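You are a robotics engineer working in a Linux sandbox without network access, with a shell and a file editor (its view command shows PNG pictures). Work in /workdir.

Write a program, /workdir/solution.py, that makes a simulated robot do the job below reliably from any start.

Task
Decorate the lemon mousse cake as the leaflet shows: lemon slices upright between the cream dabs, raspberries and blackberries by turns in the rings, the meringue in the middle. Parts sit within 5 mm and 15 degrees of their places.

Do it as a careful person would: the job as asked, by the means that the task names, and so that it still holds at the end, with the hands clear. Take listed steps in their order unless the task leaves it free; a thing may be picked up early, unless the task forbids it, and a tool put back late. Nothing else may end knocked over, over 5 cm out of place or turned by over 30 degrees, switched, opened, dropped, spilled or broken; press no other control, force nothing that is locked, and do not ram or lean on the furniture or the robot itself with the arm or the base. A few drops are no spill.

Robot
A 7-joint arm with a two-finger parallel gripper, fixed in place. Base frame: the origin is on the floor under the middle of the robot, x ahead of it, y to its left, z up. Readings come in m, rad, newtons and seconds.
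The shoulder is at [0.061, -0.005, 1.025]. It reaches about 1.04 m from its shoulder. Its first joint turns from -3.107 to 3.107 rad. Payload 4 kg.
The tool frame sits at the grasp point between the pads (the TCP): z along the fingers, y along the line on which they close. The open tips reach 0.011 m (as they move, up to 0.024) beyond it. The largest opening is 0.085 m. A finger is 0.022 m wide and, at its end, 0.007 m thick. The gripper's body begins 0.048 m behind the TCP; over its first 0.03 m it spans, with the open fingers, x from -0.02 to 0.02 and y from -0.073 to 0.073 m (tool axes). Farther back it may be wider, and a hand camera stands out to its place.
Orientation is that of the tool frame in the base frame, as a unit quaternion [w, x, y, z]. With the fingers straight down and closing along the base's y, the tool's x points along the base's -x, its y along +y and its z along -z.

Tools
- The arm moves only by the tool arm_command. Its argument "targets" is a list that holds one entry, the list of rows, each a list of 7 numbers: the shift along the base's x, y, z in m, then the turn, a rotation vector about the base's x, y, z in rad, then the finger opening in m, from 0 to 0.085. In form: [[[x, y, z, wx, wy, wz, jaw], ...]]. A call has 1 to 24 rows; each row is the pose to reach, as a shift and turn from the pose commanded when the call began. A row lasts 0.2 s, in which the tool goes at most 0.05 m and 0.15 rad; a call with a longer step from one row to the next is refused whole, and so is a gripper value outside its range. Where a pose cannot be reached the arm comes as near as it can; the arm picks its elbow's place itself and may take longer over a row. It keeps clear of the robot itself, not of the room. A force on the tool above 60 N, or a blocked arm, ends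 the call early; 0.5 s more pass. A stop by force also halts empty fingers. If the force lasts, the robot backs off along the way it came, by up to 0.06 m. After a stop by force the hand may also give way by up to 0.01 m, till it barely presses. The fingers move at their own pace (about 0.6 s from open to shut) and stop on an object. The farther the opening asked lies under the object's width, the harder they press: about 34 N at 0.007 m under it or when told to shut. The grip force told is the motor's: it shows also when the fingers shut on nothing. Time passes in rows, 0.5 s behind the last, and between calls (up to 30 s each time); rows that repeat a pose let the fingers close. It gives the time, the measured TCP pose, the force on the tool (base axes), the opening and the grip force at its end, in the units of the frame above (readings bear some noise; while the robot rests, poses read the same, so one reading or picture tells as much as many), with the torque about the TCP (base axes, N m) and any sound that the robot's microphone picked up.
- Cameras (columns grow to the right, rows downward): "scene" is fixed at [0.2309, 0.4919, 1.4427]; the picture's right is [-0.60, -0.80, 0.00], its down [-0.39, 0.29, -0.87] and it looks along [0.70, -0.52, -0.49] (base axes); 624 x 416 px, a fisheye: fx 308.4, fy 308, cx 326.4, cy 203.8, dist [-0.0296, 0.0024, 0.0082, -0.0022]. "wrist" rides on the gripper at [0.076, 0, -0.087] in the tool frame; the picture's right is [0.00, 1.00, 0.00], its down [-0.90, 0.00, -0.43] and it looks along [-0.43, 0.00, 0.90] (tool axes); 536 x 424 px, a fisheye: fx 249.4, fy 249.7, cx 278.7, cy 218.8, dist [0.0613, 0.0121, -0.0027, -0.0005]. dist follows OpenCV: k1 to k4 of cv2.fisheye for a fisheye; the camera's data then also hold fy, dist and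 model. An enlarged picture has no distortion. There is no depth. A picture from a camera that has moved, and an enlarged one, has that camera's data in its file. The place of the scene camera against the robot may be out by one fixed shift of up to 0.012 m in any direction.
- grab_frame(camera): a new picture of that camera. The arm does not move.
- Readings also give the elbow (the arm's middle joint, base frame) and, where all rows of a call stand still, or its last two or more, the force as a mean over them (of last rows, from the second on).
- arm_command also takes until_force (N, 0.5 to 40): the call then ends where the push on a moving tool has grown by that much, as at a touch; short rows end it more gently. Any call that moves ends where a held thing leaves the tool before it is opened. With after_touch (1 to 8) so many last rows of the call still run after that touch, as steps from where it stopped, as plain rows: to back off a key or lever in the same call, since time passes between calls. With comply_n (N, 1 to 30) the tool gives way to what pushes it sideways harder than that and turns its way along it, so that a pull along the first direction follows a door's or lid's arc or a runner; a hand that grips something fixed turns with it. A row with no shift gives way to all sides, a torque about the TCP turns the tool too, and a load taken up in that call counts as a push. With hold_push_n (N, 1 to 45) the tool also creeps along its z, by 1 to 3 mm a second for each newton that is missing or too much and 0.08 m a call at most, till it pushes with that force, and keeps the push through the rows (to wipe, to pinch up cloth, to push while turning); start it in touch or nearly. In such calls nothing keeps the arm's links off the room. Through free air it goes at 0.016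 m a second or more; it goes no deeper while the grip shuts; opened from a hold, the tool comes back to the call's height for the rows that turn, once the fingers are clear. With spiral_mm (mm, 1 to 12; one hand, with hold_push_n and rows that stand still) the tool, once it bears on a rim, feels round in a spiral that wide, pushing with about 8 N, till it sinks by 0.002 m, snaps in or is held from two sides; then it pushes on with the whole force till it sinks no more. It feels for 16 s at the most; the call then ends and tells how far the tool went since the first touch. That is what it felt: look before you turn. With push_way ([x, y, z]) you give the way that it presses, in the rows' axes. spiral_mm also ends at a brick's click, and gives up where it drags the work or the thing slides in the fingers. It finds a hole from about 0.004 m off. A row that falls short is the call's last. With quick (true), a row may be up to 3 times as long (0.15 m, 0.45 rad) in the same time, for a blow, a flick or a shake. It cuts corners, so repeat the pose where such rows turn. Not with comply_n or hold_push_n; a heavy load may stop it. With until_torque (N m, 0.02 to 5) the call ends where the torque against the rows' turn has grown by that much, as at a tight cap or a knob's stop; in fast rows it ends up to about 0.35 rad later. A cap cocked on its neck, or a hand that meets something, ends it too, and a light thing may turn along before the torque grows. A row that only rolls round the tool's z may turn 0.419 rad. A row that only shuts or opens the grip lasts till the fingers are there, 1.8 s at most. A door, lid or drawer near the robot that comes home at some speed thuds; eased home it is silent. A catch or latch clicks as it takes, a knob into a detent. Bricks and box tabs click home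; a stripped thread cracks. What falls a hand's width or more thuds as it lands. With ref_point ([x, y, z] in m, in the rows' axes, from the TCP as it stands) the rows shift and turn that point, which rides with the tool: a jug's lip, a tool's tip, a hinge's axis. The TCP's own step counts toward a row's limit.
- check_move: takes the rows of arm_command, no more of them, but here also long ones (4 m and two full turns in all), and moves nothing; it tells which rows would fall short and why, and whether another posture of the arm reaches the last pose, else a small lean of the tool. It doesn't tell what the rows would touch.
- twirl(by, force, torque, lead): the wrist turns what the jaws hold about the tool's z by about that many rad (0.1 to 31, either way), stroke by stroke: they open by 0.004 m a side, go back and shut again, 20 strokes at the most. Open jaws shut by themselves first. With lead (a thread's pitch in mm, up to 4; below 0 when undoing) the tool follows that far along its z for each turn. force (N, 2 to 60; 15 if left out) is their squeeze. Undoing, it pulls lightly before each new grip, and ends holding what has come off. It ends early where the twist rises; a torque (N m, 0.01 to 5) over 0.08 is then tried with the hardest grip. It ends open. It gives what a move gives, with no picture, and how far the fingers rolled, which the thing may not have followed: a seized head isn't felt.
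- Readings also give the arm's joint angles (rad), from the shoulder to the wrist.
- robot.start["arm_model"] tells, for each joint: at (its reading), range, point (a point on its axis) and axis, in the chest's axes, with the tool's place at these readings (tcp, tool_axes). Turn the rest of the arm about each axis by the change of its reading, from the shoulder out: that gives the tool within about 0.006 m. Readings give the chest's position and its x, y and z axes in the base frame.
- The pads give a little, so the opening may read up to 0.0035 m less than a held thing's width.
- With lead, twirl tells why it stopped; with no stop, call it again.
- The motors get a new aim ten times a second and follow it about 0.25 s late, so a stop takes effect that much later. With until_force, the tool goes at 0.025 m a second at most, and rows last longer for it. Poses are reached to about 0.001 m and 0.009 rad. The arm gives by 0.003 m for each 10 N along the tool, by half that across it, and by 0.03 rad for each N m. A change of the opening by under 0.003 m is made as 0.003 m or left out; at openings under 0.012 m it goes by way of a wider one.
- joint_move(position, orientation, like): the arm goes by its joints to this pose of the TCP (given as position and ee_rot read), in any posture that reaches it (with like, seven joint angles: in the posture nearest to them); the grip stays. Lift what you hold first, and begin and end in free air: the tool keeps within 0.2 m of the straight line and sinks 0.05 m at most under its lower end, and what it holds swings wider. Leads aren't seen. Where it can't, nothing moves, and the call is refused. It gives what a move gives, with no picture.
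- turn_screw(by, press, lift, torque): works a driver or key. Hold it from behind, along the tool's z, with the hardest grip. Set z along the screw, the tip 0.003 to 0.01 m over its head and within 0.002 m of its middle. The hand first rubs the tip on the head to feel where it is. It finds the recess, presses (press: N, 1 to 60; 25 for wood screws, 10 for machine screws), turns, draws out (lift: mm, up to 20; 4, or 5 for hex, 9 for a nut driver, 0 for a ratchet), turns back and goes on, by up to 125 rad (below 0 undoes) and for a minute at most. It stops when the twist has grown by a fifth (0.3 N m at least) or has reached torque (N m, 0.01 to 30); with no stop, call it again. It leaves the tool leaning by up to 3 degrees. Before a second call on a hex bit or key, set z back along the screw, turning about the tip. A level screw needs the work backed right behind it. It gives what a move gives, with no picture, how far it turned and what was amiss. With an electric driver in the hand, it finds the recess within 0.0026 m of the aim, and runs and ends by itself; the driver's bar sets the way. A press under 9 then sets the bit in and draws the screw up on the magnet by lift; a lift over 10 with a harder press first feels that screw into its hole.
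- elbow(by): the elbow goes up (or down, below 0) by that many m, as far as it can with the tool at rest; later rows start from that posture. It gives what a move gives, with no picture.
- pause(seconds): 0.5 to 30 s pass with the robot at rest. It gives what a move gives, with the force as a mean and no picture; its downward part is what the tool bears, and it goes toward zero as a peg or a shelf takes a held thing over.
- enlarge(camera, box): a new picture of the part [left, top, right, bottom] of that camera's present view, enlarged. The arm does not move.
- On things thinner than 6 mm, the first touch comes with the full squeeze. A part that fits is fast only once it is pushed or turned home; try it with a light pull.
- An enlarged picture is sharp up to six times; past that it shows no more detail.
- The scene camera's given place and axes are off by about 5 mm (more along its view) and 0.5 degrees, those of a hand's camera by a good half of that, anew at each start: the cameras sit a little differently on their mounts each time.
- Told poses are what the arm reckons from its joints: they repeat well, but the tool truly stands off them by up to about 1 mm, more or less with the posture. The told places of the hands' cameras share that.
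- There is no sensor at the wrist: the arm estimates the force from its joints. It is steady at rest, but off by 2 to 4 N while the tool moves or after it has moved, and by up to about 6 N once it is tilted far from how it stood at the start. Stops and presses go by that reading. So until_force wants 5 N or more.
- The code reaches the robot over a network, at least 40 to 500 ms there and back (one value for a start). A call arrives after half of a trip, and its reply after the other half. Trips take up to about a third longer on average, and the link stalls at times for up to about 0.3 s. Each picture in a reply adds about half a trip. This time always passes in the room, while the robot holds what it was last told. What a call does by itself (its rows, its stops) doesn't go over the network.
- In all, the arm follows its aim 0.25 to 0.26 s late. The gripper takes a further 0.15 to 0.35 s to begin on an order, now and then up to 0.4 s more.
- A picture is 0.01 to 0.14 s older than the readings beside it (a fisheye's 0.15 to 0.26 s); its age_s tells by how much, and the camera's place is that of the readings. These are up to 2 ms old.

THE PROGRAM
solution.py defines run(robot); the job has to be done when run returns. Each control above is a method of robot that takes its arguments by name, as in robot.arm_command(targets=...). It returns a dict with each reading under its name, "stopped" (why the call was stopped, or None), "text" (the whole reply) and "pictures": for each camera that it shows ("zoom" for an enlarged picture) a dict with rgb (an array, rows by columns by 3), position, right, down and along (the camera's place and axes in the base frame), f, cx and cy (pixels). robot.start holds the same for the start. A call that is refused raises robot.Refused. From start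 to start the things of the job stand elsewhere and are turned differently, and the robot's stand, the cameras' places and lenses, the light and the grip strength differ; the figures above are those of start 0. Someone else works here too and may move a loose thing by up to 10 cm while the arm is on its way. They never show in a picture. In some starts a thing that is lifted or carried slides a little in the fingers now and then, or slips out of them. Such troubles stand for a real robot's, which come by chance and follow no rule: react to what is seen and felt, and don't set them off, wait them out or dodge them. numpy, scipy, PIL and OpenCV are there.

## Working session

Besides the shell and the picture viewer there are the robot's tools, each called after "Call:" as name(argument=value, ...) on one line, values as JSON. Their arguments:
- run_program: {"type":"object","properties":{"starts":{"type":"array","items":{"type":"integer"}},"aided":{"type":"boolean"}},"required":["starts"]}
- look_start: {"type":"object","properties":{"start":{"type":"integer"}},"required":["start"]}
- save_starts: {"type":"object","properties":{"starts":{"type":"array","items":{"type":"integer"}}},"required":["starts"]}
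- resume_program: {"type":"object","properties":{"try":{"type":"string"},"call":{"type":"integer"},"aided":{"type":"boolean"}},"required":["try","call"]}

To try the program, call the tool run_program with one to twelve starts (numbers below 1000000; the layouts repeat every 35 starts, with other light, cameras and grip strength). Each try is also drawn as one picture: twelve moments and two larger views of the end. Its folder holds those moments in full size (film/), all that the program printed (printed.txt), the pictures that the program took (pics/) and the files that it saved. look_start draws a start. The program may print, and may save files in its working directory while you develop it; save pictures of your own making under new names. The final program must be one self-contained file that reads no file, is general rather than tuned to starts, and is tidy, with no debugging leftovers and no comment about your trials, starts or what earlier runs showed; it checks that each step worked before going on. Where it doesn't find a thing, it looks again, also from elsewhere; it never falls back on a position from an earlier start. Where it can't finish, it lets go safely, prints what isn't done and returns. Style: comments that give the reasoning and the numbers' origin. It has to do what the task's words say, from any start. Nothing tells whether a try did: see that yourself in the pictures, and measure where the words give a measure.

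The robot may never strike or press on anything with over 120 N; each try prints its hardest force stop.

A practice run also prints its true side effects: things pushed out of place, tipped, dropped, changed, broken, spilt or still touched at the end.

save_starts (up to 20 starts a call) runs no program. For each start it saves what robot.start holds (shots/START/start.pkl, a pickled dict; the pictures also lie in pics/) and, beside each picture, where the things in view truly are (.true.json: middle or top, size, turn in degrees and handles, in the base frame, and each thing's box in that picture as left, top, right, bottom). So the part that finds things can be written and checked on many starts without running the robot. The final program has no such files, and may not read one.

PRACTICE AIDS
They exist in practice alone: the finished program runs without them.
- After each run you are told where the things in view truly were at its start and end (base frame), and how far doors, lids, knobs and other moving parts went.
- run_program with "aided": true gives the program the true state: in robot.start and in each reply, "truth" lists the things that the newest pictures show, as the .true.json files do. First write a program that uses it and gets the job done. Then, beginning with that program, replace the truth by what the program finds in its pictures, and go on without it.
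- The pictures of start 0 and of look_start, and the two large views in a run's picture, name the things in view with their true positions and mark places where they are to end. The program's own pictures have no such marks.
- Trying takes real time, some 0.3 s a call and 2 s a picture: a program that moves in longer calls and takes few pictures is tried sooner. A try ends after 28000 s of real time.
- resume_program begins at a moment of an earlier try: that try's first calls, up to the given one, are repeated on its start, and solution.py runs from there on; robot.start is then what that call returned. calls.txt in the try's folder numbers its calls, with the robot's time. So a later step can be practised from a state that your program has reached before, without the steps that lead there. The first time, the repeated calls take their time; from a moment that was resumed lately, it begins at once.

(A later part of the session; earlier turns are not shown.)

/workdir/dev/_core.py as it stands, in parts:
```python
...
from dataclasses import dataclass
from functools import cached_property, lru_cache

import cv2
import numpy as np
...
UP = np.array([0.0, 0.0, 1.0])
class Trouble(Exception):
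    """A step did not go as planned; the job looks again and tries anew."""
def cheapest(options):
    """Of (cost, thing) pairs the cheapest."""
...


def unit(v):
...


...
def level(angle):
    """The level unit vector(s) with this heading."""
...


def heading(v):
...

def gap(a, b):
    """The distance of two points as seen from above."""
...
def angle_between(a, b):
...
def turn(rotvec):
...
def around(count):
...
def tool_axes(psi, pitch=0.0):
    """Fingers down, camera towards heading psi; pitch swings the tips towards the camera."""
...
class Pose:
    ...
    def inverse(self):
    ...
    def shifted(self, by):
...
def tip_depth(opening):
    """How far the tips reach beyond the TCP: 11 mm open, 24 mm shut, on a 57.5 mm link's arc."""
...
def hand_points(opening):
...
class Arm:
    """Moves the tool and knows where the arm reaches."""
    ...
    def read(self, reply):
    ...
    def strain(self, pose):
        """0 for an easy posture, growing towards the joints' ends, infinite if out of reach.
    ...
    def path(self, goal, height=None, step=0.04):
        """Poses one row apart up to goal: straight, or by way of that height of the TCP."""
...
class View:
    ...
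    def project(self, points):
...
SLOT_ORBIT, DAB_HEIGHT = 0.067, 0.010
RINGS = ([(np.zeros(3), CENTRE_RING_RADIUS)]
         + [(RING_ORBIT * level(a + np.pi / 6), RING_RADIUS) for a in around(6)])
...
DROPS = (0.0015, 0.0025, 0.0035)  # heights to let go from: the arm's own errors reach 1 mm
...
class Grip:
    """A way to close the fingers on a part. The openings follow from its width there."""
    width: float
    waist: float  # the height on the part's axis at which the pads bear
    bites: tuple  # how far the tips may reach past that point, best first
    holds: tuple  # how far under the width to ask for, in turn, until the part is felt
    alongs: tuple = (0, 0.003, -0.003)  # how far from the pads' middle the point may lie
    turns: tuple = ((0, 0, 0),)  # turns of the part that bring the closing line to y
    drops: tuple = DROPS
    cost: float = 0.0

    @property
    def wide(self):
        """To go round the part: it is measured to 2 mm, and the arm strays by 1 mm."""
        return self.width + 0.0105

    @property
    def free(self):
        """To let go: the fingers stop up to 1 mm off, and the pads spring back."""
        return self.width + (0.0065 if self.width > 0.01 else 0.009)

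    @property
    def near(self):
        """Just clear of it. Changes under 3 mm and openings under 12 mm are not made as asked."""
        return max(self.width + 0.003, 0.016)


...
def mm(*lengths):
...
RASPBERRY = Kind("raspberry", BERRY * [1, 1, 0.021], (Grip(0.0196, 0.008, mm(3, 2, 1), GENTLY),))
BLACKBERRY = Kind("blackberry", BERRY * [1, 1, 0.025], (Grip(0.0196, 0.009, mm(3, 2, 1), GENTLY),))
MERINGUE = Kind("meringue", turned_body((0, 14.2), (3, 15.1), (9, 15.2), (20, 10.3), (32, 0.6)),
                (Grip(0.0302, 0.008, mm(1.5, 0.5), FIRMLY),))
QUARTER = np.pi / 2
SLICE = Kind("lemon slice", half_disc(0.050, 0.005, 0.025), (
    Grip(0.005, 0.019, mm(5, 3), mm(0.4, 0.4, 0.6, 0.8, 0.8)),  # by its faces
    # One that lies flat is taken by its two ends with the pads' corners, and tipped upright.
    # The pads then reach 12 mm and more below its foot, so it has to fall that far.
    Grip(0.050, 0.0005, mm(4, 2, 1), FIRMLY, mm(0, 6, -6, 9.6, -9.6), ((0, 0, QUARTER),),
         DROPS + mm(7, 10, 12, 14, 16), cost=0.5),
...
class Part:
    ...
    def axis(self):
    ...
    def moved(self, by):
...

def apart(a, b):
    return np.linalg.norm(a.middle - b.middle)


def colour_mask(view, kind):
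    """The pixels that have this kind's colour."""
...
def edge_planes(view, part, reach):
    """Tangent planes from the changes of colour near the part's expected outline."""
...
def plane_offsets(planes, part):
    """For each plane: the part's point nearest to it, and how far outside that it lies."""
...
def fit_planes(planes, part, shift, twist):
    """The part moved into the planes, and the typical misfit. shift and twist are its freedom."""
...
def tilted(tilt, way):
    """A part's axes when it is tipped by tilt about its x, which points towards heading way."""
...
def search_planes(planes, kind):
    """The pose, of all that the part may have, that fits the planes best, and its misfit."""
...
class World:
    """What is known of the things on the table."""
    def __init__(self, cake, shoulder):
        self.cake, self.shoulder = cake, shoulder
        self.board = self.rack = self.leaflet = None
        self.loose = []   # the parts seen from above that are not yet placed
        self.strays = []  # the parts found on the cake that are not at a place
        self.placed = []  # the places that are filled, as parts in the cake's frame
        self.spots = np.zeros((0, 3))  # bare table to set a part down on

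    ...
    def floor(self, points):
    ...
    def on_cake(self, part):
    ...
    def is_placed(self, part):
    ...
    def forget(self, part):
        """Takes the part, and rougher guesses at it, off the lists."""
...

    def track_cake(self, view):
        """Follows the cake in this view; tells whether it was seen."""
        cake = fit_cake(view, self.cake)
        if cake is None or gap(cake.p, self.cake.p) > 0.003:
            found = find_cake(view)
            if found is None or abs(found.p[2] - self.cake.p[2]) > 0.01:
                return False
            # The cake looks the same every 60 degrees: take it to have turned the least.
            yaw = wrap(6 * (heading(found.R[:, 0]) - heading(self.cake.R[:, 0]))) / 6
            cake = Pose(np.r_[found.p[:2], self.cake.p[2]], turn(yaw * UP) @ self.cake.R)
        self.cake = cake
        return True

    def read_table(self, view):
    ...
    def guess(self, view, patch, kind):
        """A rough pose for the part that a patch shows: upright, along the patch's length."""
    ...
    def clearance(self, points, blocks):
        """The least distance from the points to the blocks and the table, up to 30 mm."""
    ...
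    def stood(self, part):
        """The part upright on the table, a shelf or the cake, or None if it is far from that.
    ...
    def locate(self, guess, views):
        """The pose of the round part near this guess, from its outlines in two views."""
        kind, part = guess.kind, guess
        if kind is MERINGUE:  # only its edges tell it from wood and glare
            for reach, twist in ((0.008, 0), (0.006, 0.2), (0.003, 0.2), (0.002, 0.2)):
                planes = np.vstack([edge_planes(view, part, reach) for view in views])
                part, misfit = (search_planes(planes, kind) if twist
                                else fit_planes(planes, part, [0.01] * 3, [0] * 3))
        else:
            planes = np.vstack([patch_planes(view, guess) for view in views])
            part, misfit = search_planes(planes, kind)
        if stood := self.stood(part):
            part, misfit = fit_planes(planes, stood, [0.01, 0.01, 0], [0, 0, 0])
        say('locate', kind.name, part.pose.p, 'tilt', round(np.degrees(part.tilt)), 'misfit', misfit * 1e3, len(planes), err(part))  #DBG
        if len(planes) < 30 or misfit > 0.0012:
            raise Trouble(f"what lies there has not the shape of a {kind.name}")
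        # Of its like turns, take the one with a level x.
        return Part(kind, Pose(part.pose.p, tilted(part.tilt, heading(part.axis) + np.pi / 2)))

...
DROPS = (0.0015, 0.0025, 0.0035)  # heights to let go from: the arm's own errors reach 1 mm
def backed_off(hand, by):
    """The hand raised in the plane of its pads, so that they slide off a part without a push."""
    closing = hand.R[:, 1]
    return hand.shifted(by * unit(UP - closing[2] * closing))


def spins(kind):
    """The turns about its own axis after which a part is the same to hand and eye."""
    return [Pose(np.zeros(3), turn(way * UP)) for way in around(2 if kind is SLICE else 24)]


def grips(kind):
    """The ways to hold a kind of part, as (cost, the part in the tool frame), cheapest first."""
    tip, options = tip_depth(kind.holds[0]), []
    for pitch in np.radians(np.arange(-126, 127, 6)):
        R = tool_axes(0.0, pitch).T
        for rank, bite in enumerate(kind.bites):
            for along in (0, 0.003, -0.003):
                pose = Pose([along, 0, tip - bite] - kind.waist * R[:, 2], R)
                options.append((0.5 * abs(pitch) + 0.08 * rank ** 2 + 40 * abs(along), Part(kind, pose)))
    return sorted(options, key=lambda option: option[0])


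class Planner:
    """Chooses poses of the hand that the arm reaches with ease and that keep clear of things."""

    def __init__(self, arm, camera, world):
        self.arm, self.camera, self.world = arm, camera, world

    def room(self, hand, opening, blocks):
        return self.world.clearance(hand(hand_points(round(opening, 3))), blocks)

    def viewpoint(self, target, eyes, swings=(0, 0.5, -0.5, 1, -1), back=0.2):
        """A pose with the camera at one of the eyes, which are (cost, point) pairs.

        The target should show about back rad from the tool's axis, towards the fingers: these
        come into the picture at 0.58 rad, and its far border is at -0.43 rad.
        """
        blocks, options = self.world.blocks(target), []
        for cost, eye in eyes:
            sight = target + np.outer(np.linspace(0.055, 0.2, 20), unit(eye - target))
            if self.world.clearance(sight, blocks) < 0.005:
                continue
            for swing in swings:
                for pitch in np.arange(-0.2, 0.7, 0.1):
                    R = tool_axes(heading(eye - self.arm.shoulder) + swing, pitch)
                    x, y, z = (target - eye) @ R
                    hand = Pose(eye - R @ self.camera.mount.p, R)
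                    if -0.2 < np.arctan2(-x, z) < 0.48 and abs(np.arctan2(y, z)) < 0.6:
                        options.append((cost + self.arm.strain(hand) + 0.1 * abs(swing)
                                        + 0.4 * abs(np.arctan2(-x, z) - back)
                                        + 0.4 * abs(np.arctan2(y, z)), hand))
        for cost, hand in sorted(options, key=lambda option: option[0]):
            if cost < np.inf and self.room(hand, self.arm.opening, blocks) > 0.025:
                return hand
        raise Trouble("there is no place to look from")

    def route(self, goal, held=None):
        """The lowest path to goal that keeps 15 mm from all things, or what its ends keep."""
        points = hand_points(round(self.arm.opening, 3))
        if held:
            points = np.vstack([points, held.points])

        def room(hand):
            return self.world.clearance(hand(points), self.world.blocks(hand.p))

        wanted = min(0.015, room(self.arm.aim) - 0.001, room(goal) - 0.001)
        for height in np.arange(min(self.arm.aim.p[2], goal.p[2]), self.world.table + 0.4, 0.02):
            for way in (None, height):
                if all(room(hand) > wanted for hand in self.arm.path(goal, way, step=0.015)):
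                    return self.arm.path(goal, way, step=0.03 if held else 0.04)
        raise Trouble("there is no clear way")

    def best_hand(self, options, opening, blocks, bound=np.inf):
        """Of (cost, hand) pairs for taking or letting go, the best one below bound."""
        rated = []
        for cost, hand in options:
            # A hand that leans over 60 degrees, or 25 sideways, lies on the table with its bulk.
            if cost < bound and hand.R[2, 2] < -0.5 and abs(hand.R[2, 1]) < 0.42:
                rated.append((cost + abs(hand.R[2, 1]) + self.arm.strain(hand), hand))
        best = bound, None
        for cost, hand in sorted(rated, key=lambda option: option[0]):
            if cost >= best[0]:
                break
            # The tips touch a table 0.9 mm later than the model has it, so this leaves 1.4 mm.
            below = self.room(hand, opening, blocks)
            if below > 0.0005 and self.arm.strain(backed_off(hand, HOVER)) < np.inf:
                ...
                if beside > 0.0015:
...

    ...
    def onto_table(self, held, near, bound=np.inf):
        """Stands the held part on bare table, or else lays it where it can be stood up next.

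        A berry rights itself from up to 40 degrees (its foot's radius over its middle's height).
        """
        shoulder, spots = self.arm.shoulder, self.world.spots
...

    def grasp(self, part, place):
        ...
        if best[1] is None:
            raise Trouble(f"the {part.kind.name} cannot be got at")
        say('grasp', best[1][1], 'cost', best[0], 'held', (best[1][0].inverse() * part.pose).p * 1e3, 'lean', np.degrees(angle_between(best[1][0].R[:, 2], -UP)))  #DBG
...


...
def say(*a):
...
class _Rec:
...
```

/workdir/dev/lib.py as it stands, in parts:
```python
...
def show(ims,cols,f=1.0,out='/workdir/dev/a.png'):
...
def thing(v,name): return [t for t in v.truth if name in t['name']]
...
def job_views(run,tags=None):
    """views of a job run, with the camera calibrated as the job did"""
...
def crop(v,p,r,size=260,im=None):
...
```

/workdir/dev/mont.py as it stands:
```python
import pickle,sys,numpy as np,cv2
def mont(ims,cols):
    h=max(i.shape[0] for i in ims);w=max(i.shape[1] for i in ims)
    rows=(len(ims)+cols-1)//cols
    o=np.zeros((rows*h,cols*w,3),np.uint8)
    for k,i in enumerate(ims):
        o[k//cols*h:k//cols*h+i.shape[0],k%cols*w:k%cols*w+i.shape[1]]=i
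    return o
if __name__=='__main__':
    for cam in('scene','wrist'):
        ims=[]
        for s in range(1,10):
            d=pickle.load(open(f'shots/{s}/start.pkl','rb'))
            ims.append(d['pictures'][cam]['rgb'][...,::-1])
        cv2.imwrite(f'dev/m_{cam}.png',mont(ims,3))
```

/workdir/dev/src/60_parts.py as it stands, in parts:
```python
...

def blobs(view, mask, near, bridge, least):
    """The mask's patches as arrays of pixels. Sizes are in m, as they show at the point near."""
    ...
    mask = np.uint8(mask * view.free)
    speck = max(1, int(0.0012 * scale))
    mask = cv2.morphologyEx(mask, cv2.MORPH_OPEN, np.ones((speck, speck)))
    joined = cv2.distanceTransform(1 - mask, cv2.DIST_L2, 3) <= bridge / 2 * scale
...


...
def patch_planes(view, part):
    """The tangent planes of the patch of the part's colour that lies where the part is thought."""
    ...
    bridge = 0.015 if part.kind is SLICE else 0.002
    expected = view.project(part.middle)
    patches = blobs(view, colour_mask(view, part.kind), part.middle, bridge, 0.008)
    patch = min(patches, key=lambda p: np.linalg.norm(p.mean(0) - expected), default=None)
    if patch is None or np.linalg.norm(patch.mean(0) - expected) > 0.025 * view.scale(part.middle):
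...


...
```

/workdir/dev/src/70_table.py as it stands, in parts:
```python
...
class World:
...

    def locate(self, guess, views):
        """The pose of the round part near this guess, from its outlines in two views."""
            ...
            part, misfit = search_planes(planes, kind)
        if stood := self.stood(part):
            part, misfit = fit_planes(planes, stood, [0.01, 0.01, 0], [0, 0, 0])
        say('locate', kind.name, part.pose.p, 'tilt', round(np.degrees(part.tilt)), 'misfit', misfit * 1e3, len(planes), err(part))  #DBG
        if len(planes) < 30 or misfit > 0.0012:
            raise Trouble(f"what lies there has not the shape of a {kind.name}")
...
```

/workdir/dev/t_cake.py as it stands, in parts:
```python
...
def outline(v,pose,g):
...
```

```bash
cd /workdir/dev && python - <<'EOF'
import re
def sub(f,a,b,n=1):
    s=open(f).read(); assert s.count(a)>=1,(f,a); open(f,'w').write(s.replace(a,b) if n==0 else s.replace(a,b,n))
sub('src/10_base.py',"from functools import cached_property, lru_cache\n","from functools import cached_property, lru_cache\nfrom itertools import product\n")
f='src/60_parts.py'
sub(f,"    holds: tuple  # how far under","    presses: tuple  # how far under")
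sub(f,"return self.width + 0.0105","return self.width + 0.011")
sub(f,"""def apart(a, b):
    return np.linalg.norm(a.middle - b.middle)
""","""# The parts as they are to stand, in the cake's frame and in the order of the leaflet's steps.
PLACES = ([Part(MERINGUE, Pose(np.zeros(3), np.eye(3)))]
          + [Part(SLICE, Pose(SLOT_ORBIT * level(way), turn(way * UP))) for way in around(6)]
          + [Part(RASPBERRY, Pose(middle, np.eye(3))) for middle, _ in RINGS[1::2]]
          + [Part(BLACKBERRY, Pose(middle, np.eye(3))) for middle, _ in RINGS[2::2]])


def apart(a, b):
    return np.linalg.norm(a.middle - b.middle)


def sits(part, goal):
    \"\"\"Whether the part is within the task's 5 mm and 15 degrees, less the errors of measuring.\"\"\"
    askew = abs(part.pose.R[:, 0] @ goal.pose.R[:, 1]) if part.kind is SLICE else 0
    return part.kind is goal.kind and part.upright and apart(part, goal) < 0.0038 and askew < 0.2
""")
f='src/70_table.py'
sub(f,"""        self.loose = []   # the parts seen from above that are not yet placed
        self.strays = []  # the parts found on the cake that are not at a place
        self.placed = []  # the places that are filled, as parts in the cake's frame
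""","""        self.loose = []   # the parts that the last look from above showed, if not placed
        self.strays = []  # other such parts: those set down, or found from close by
        self.placed = []  # the PLACES that have been seen filled
""")
sub(f,"""    def track_cake(self, view):""","""    def note(self, part):
        \"\"\"Enters a part that has been measured.\"\"\"
        self.forget(part)
        if not self.is_placed(part):
            filled = [place for place in PLACES if sits(part, place.moved(self.cake))]
            self.placed += filled
            if not filled:
                self.strays.append(part)

    def track_cake(self, view):""")
sub(f,"""        self.cake = cake
        return True
""","""        self.strays = [part.moved(cake * self.cake.inverse()) if self.on_cake(part) else part
                       for part in self.strays]
        self.cake = cake
        return True
""")
sub(f,"""            for reach, twist in ((0.008, 0), (0.006, 0.2), (0.003, 0.2), (0.002, 0.2)):
                planes = np.vstack([edge_planes(view, part, reach) for view in views])
                part, misfit = (search_planes(planes, kind) if twist
                                else fit_planes(planes, part, [0.01] * 3, [0] * 3))
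""","""            part = Part(kind, Pose(guess.middle - kind.middle, np.eye(3)))
            for reach in (0.008, 0.004, 0.002):
                planes = np.vstack([edge_planes(view, part, reach) for view in views])
                part, misfit = fit_planes(planes, part, [0.01] * 3, [0] * 3)
            say('   upright z', (part.pose.p[2] - self.floor(part.pose.p)) * 1e3, misfit * 1e3)  #DBG
            # Its outline is much the same either way up, but a fallen one seems 14 mm too high.
            for reach in () if self.stood(part) else (0.006, 0.003, 0.002):
                planes = np.vstack([edge_planes(view, part, reach) for view in views])
                part, misfit = search_planes(planes, kind)
""")
EOF
cat > src/80_plan.py <<'EOF'
# ------------------------------------------------------------------ planning

HOVER = 0.04  # the last stretch down to a part or a place, and the first one up from it


def backed_off(hand, by):
    """The hand raised in the plane of its pads, so that they slide off a part without a push."""
    closing = hand.R[:, 1]
    return hand.shifted(by * unit(UP - closing[2] * closing))


@lru_cache
def spins(kind):
    """The turns about its own axis after which a part is the same to hand and eye."""
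    return [Pose(np.zeros(3), turn(way * UP)) for way in around(2 if kind is SLICE else 24)]


@lru_cache
def holds(kind):
    """The ways to hold a kind of part, as (cost, the part in the tool frame), cheapest first."""
    options = []
    for grip, pitch in product(kind.grips, np.radians(np.arange(-126, 127, 6))):
        for rotation, (rank, bite), along in product(grip.turns, enumerate(grip.bites), grip.alongs):
            R = tool_axes(0.0, pitch).T @ turn(rotation)
            pose = Pose([along, 0, tip_depth(grip.width) - bite] - grip.waist * R[:, 2], R)
            cost = grip.cost + 0.5 * abs(pitch) + 0.08 * rank ** 2 + 40 * abs(along)
            options.append((cost, Part(kind, pose, grip)))
    return sorted(options, key=lambda option: option[0])


class Planner:
    """Chooses poses of the hand that the arm reaches with ease and that keep clear of things.

    Costs are in about the same measure as Arm.strain: 1 is awkward, 0.1 hardly matters.
    """

    def __init__(self, arm, camera, world):
        self.arm, self.camera, self.world = arm, camera, world
        self.troubles = 0  # in a row; the more there are, the more unlike the last the next try is
        self.random = np.random.default_rng(0)

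    def whim(self):
        return 0.3 * np.clip(self.troubles - 1, 0, 3) * self.random.random()

    def room(self, hand, opening, blocks):
        return self.world.clearance(hand(hand_points(round(opening, 3))), blocks)

    def viewpoint(self, target, eyes, swings=(0, 0.5, -0.5, 1, -1), back=0.2):
        """A pose with the camera at one of the eyes, which are (cost, point) pairs.

        The target should show about back rad from the tool's axis, towards the fingers: these
        come into the picture at 0.58 rad, and its far border is at -0.43 rad.
        """
        blocks, options = self.world.blocks(target), []
        for cost, eye in eyes:
            sight = target + np.outer(np.linspace(0.055, 0.2, 20), unit(eye - target))
            cost += self.whim() + 2 * (self.world.clearance(sight, blocks) < 0.005)
            for swing, pitch in product(swings, np.arange(-0.2, 0.7, 0.1)):
                R = tool_axes(heading(eye - self.arm.shoulder) + swing, pitch)
                x, y, z = (target - eye) @ R
                hand = Pose(eye - R @ self.camera.mount.p, R)
                if -0.2 < np.arctan2(-x, z) < 0.48 and abs(np.arctan2(y, z)) < 0.6:
                    options.append((cost + self.arm.strain(hand) + 0.1 * abs(swing)
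                                    + 0.4 * abs(np.arctan2(-x, z) - back)
                                    + 0.4 * abs(np.arctan2(y, z)), hand))
        for cost, hand in sorted(options, key=lambda option: option[0]):
            if cost < np.inf and self.room(hand, self.arm.opening, blocks) > 0.025:
                return hand
        raise Trouble("there is no place to look from")

    def route(self, goal, held=None):
        """The lowest path up, across and down that keeps 15 mm from things, or what its ends keep.

        It crosses above the cake's height everywhere, as the cake may be moved meanwhile.
        """
        points = hand_points(round(self.arm.opening, 3))
        if held:
            points = np.vstack([points, held.points])

        def room(hand):
            return self.world.clearance(hand(points), self.world.blocks(hand.p))

        wanted = min(0.015, room(self.arm.aim) - 0.001, room(goal) - 0.001)
        for height in self.world.cake.p[2] + np.arange(0.07, 0.36, 0.02):
            if all(room(hand) > wanted for hand in self.arm.path(goal, height, step=0.015)):
                return self.arm.path(goal, height, step=0.03 if held else 0.04)
        raise Trouble("there is no clear way")

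    def best_hand(self, options, opening, blocks, bound=np.inf):
        """Of (cost, hand) pairs for taking or letting go, the best one below bound."""
        rated = []
        for cost, hand in options:
            # A hand that leans over 60 degrees, or 37 sideways, lies on the table with its bulk.
            if cost < bound and hand.R[2, 2] < -0.5 and abs(hand.R[2, 1]) < 0.6:
                rated.append((cost + abs(hand.R[2, 1]) + self.arm.strain(hand) + self.whim(), hand))
        # The tips touch a table 0.9 mm later than the model has it, so 0.5 mm here is 1.4 mm.
        least = 0.0005 if self.troubles < 3 else -0.001
        best = bound, None
        for cost, hand in sorted(rated, key=lambda option: option[0]):
            if cost >= best[0]:
                break
            below = self.room(hand, opening, blocks)
            if below > least and self.arm.strain(backed_off(hand, HOVER)) < np.inf:
                beside = min(self.room(backed_off(hand, by), opening, blocks)
                             for by in (0.006, HOVER))
                if beside > least + 0.001:
                    cost += 50 * max(0, 0.003 - below) + 100 * max(0, 0.006 - beside)
                    best = cheapest([best, (cost + 3 * (below < 0.0005), hand)])
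        return best if best[1] else (np.inf, None)

    def set_down(self, held, goals, drops, blocks, bound):
        """The best hand for letting the held part go over one of the (cost, pose) goals."""
        return self.best_hand(
            [(cost + 60 * (drop - drops[0]), goal.shifted(drop * UP) * held.pose.inverse())
             for cost, goal in goals if cost < bound for drop in drops],
            held.grip.free, blocks, bound)

    def onto_cake(self, held, place, bound=np.inf):
        goal = self.world.cake * place.pose
        return self.set_down(held, [(0, goal * spin) for spin in spins(held.kind)], DROPS,
                             self.world.blocks(goal.p), bound)

    def onto_table(self, held, near, bound=np.inf):
        """Stands the held part on bare table, or else lays it where it can be stood up next.

        A berry rights itself from up to 40 degrees (its foot's radius over its middle's height).
        """
        shoulder, spots = self.arm.shoulder, self.world.spots
        spots = spots[np.abs(gap(spots, shoulder) - 0.52) < 0.13]
        chosen = []
        for spot in sorted(spots, key=lambda spot: gap(spot, near)):
            if len(chosen) < 4 and all(gap(spot, other) > 0.07 for other in chosen):
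                chosen.append(spot)
        if held.kind is SLICE:
            rests = [(0, np.eye(3)), (3, tilted(QUARTER, 0.0)), (3, tilted(-QUARTER, 0.0))]
        else:
            # Tipping it about the closing line this way brings the hand nearer to the plumb line.
            side = -np.sign(held.axis[0]) * held.pose.R[1]
            rests = [(cost, turn(lean * side))
                     for cost, lean in ((0, 0), (0.15, 0.2), (0.4, 0.4), (3, QUARTER))]
        best = bound, None
        for spot in chosen:
            goals = []
            for (cost, tipped), way in product(rests, around(12)):
                foot = spot - (held.kind.body @ tipped.T)[:, 2].min() * UP
                goal = Pose(foot, turn(way * UP) @ tipped)
                # One that lies square to the arm's line can be stood up by a turn sideways.
                askew = abs(goal.R[:, 2] @ unit(spot - shoulder)) * (cost > 1)
                goals.append((cost + gap(spot, near) + 2 * askew, goal))
            best = cheapest([best, self.set_down(held, goals, held.grip.drops,
                                                 self.world.blocks(spot), best[0])])
        return best if best[1] else (np.inf, None)

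    def grasp(self, part, place):
        """The hand at the part, its grip, and whether the part can go straight to its place."""
        blocks = self.world.blocks(part.middle)
        # By way of the table the part can be taken anew, but that is a second chance to drop it.
        anew = 10.0
        for cost, held in holds(part.kind):
            if cost < anew:
                anew = min(anew, cost + self.onto_cake(held, place, anew - cost)[0])
        # The lean of a round part that has fallen is known too roughly for the straight way.
        ways = ((True, 0), (False, anew + 0.25))[not (part.upright or part.kind is SLICE):]
        best = np.inf, None
        for (direct, detour), (cost, held) in product(ways, holds(part.kind)):
            if detour + cost < best[0]:
                take, hand = self.best_hand(
                    [(detour + cost, part.pose * spin * held.pose.inverse())
                     for spin in spins(part.kind)], held.grip.wide, blocks, best[0])
                if hand:
                    leave, _ = (self.onto_cake(held, place, best[0] - take) if direct
                                else self.onto_table(held, part.middle, best[0] - take))
                    best = cheapest([best, (take + leave, (hand, held.grip, direct))])
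        if best[1] is None:
            raise Trouble(f"the {part.kind.name} cannot be got at")
        say('grasp', best[1][2], 'grip', part.kind.grips.index(best[1][1]), 'cost', best[0], 'anew', anew, 'held', (best[1][0].inverse() * part.pose).p * 1e3, 'lean', np.degrees(angle_between(best[1][0].R[:, 2], -UP)))  #DBG
        return best[1]


EOF
cat > t_insp2.py <<'EOF'
from lib import *
import _core
ims=[]
for run in ['018_start3','018_start14','018_start19','018_start10']:
    cam,V,cake=job_views(run,('inspect',)); w=World(cake,cam.arm.shoulder)
    for k in (0,len(V)-2):
        vs=V[k:k+2]
        for v in vs: w.track_cake(v)
        _core._Rec.truth=vs[1].truth; _core._OUT.clear()
        with suppress(Trouble): w.locate(PLACES[0].moved(w.cake),vs)
        print(run,[o[6:] for o in _core._OUT])
    v=vs[0]; ims+= [crop(v,w.cake.p+.01*UP,.04,220),crop(v,w.cake.p+.01*UP,.04,220,np.dstack([np.uint8(colour_mask(v,MERINGUE))*255]*3))]
show(ims,4)
EOF
python t_insp2.py
```

```text
018_start3 ['   upright z 1.4349 1.0957', 'locate meringue [0.5927 0.3345 0.8186] tilt 0 misfit 1.1934 97 err [0.7 0.5 0.6] t0']
018_start3 ['   upright z 1.7942 1.17', 'locate meringue [0.5929 0.335  0.8186] tilt 0 misfit 1.2706 97 err [0.9 1.  0.6] t0']
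018_start14 ['   upright z 3.5388 1.0459', 'locate meringue [0.495  0.3825 0.8187] tilt 0 misfit 1.2523 96 err [1.  0.5 0.7] t0']
018_start14 ['   upright z 13.8053 1.1631', 'locate meringue [0.4986 0.3845 0.8355] tilt 62 misfit 1.0094 94 err [17.2  9.1  8.9] t0']
018_start19 ['   upright z 4.0148 1.1162', 'locate meringue [0.5198 0.466  0.8188] tilt 0 misfit 1.2571 98 err [-1.2  1.   0.8] t0']
018_start19 ['   upright z 4.041 1.1225', 'locate meringue [0.5198 0.4661 0.8188] tilt 0 misfit 1.2532 97 err [-1.2  1.1  0.8] t0']
018_start10 ['   upright z 3.8252 1.1631', 'locate meringue [0.4139 0.4595 0.8192] tilt 0 misfit 1.2861 95 err [0.9 1.5 1.2] t0']
018_start10 ['   upright z 3.8489 1.1378', 'locate meringue [0.414  0.4594 0.8192] tilt 0 misfit 1.2739 96 err [1.  1.4 1.2] t0']
```

View /workdir/dev/a.png

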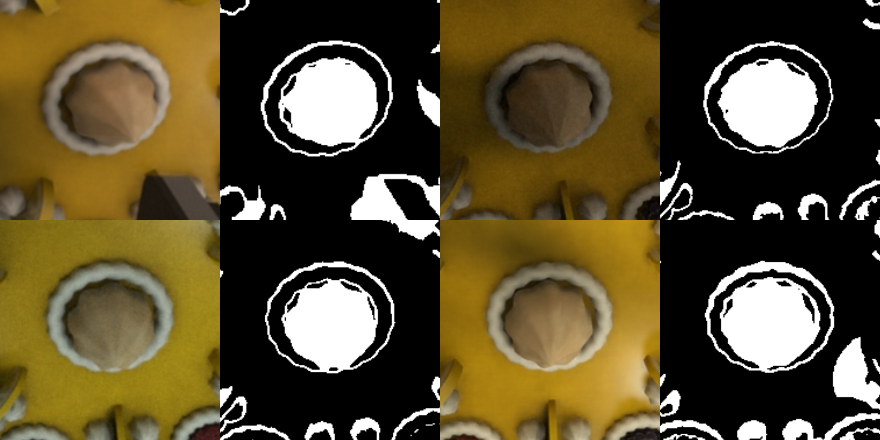

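```bash
cd /workdir/dev && cat > ed.py <<'EOF'
def sub(f,a,b,n=1):
    f='/workdir/dev/src/'+f; s=open(f).read(); assert s.count(a)>=1,(f,a); open(f,'w').write(s.replace(a,b) if n==0 else s.replace(a,b,n))
def between(f,a,b,new):
    f='/workdir/dev/src/'+f; s=open(f).read(); i=s.index(a); j=s.index(b,i) if b else len(s); open(f,'w').write(s[:i]+new+s[j:])
EOF
python - <<'EOF'
from ed import *
f='60_parts.py'
sub(f,"def blobs(view, mask, near, bridge, least):","def blobs(view, mask, near, bridge, least, speck=0.0012):")
sub(f,"    speck = max(1, int(0.0012 * scale))\n","    speck = max(1, int(speck * scale))\n")
sub(f,"""    expected = view.project(part.middle)
    patches = blobs(view, colour_mask(view, part.kind), part.middle, bridge, 0.008)
""","""    # Where cream and glaze blur into each other, lines of the meringue's colour arise.
    speck = 0.004 if part.kind is MERINGUE else 0.0012
    expected = view.project(part.middle)
    patches = blobs(view, colour_mask(view, part.kind), part.middle, bridge, 0.008, speck)
""")
between('70_table.py',"    def locate(self, guess, views):","        if stood := self.stood(part):\n            part, misfit",'''    def outline(self, views, part, reach):
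        """The part's tangent planes. Off the cake, only edges tell the meringue from the wood."""
        by_edges = part.kind is MERINGUE and not self.on_cake(part)
        return np.vstack([edge_planes(view, part, reach) if by_edges else patch_planes(view, part)
                          for view in views])

    def locate(self, guess, views):
        """The pose of the round part near this guess, from its outlines in two views."""
        kind = guess.kind
        part = Part(kind, Pose(guess.middle - kind.middle, np.eye(3)))
        # The meringue's outline is much the same either way up, so it is first taken as upright:
        # if it has fallen over, that puts it 14 mm too high.
        for reach in (0.008, 0.004, 0.002) if kind is MERINGUE else ():
            planes = self.outline(views, part, reach)
            part, misfit = fit_planes(planes, part, [0.01] * 3, [0] * 3)
            if reach == 0.002: say('   upright z', (part.pose.p[2] - self.floor(part.pose.p)) * 1e3, misfit * 1e3)  #DBG
        if kind is not MERINGUE or not self.stood(part):
            for reach in (0.006, 0.003, 0.002) if kind is MERINGUE else (None,):
                planes = self.outline(views, part, reach)
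                part, misfit = search_planes(planes, kind)
''')
EOF
python t_insp2.py; python t_mer.py | awk '{print $1,$4,$5,$6,$7,$8,$9,$10,$11,$12,$13,$14,$15}' | grep -v "tilt 0" | head
```

```text
018_start3 ['   upright z 1.1118 1.0582', 'locate meringue [0.5927 0.334  0.8186] tilt 0 misfit 1.0432 64 err [0.7 0.  0.6] t0']
018_start3 ['   upright z 1.3085 1.045', 'locate meringue [0.5926 0.3346 0.8186] tilt 0 misfit 1.0341 64 err [0.6 0.6 0.6] t0']
018_start14 ['   upright z 2.5064 1.143', 'locate meringue [0.4944 0.3834 0.8187] tilt 0 misfit 1.138 64 err [0.4 1.4 0.7] t0']
018_start14 ['   upright z 2.3738 1.1332', 'locate meringue [0.4947 0.3832 0.8187] tilt 0 misfit 1.1693 64 err [0.7 1.2 0.7] t0']
018_start19 ['   upright z 1.4127 1.1844', 'locate meringue [0.5196 0.4657 0.8188] tilt 0 misfit 1.1703 64 err [-1.4  0.7  0.8] t0']
018_start19 ['   upright z 1.4414 1.2337', 'locate meringue [0.5195 0.4658 0.8188] tilt 0 misfit 1.2248 64 err [-1.5  0.8  0.8] t0']
018_start10 ['   upright z 3.3414 1.1915', 'locate meringue [0.4124 0.4602 0.8192] tilt 0 misfit 1.2438 64 err [-0.6  2.2  1.2] t0']
018_start10 ['   upright z 3.5386 1.1843', 'locate meringue [0.4122 0.4601 0.8192] tilt 0 misfit 1.2273 64 err [-0.8  2.1  1.2] t0']
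015_start0 misfit 0.6364 97 err [ 1.2 -1.1 0.1] t0   
015_start1 misfit 0.6167 97 err [-0.8 -0.5 0.6] t0    
016_start10 misfit 0.6497 99 err [ 0.4 -0.5 1.2] t0   
016_start17 misfit 0.6142 97 err [0.5 0.3 0.3] t0    
016_start2 misfit 0.6635 97 err [-0.8 -0.6 0.4] t0    
016_start2 misfit 0.6179 101 err [ 0.2 -0.1 0.4] t0   
016_start2 misfit 0.6631 101 err [-0.3 -0.8 0.4] t0    
016_start2588] misfit 0.633 98 err [-1. 0.6 0.8] t0    
016_start4 misfit 0.6648 97 err [-0.4 0.4 0.6] t0    
016_start9 misfit 0.6367 97 err [0.2 0.9 0.9] t0    
```

```bash
cd /workdir/dev && cat > t_insp3.py <<'EOF'
from lib import *
import _core
for run in ['018_start3','018_start14','018_start19','018_start10']:
    cam,V,cake=job_views(run,('inspect',)); w=World(cake,cam.arm.shoulder); vs=V[:2]
    for v in vs: w.track_cake(v)
    T=thing(vs[1],'meringue')[0]; p=Part(MERINGUE,Pose(np.array(T['centre'])-.016*UP,np.eye(3)))
    o=plane_offsets(w.outline(vs,p,0),p)[1]*1e3
    print(run,o.mean().round(2),o.std().round(2),o[:32].round(1))
EOF
python t_insp3.py; python t_mer.py | grep -v "tilt 0" | head
```

```text
018_start3 1.01 0.7 [ 0.9  1.6  1.1  0.6  1.   1.2  0.8 -0.1  0.3  0.7  1.6  1.7  2.1  1.8  1.9  2.2  1.9  1.9  1.1  0.1  0.2  0.1  0.   0.3  0.3  1.   1.2  1.3  1.6  1.7  1.7  1.3]
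018_start14 1.06 0.81 [ 1.5  1.5  1.5  1.3  0.3 -0.3 -0.2 -0.4 -0.9 -0.1  0.4  0.6  1.2  1.4  1.3  1.3  1.6  2.4  2.4  2.   1.6  1.3  1.   0.2  0.5  1.   1.   1.1  1.9  2.3  2.8  2.4]
018_start19 1.21 0.85 [ 1.1  1.3  1.6  1.3  0.1  0.5  0.5  0.1 -0.8 -0.2  0.   0.1  1.   0.9  1.2  1.6  1.6  1.1  1.   1.1  1.6  1.4  0.8  0.8  1.   1.4  1.1  1.8  2.4  2.3  1.6  1.5]
018_start10 1.41 0.99 [ 2.2  2.6  2.3  2.   0.9  0.4  0.3 -0.3 -0.5  0.   0.   0.4  1.5  1.4  2.   2.3  2.   2.1  1.5  2.2  2.6  2.3  1.4  1.3  1.3  1.4  1.7  2.6  2.6  1.9  0.9  2. ]
017_start5 tilt 30 misfit 0.6656 95 err [-0.9 -7.  13.8] t141
017_start6 tilt 131 misfit 0.5274 102 err [-0.1 -0.5 -2.9] t124
```

```bash
cd /workdir/dev && git -C /workdir status >/dev/null 2>&1; grep -n "def attitudes" -A4 src_018/60_parts.py; python - <<'EOF'
from ed import *
f='60_parts.py'
between(f,"@lru_cache\ndef attitudes():",None,'''@lru_cache
def attitudes(kind):
    """A berry may have any lean. A meringue that does not stand lies on its cone."""
    tilts = range(110, 151, 10) if kind is MERINGUE else range(0, 121, 10)
    return np.array([tilted(np.radians(tilt), way) for tilt in tilts for way in around(36)])


def search_planes(planes, kind):
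    """The pose, of all that the part may have, that fits the planes best, and its misfit."""
    normals, axes = planes[:, :3], attitudes(kind)
    rest = planes[:, 3] - np.array([(normals @ R @ kind.body.T).max(1) for R in axes])
    places = rest @ np.linalg.pinv(normals).T
    misfit = np.abs(rest - places @ normals.T).mean(1)
    return min((fit_planes(planes, Part(kind, Pose(places[k], axes[k])), [0.01] * 3, [0.2] * 3)
                for k in np.argsort(misfit)[:40:4]), key=lambda fit: fit[1])


''')
sub('70_table.py',"misfit > 0.0012","misfit > 0.0015")
EOF
python t_mer.py | grep -v "tilt 0" | head; grep -h "locate.*berry" ../runs/018*/out.txt | awk '{for(i=1;i<=NF;i++) if($i=="misfit") print $(i+1)}' | sort -n | awk '{a[NR]=$1} END{print a[1],a[int(NR/2)],a[int(NR*.95)],a[NR],NR}'
```

```text
170:def attitudes():
171-    return np.array([tilted(tilt, way) for tilt in np.radians(np.arange(0, 131, 10))
172-                     for way in around(36)])
173-
174-
017_start5 tilt 141 misfit 0.6878 98 err [ 2.  -1.1 -1.3] t141
017_start6 tilt 131 misfit 0.5203 102 err [-0.1 -0.6 -2.5] t124
0.1173 0.2343 0.6722 1.0619 136
```

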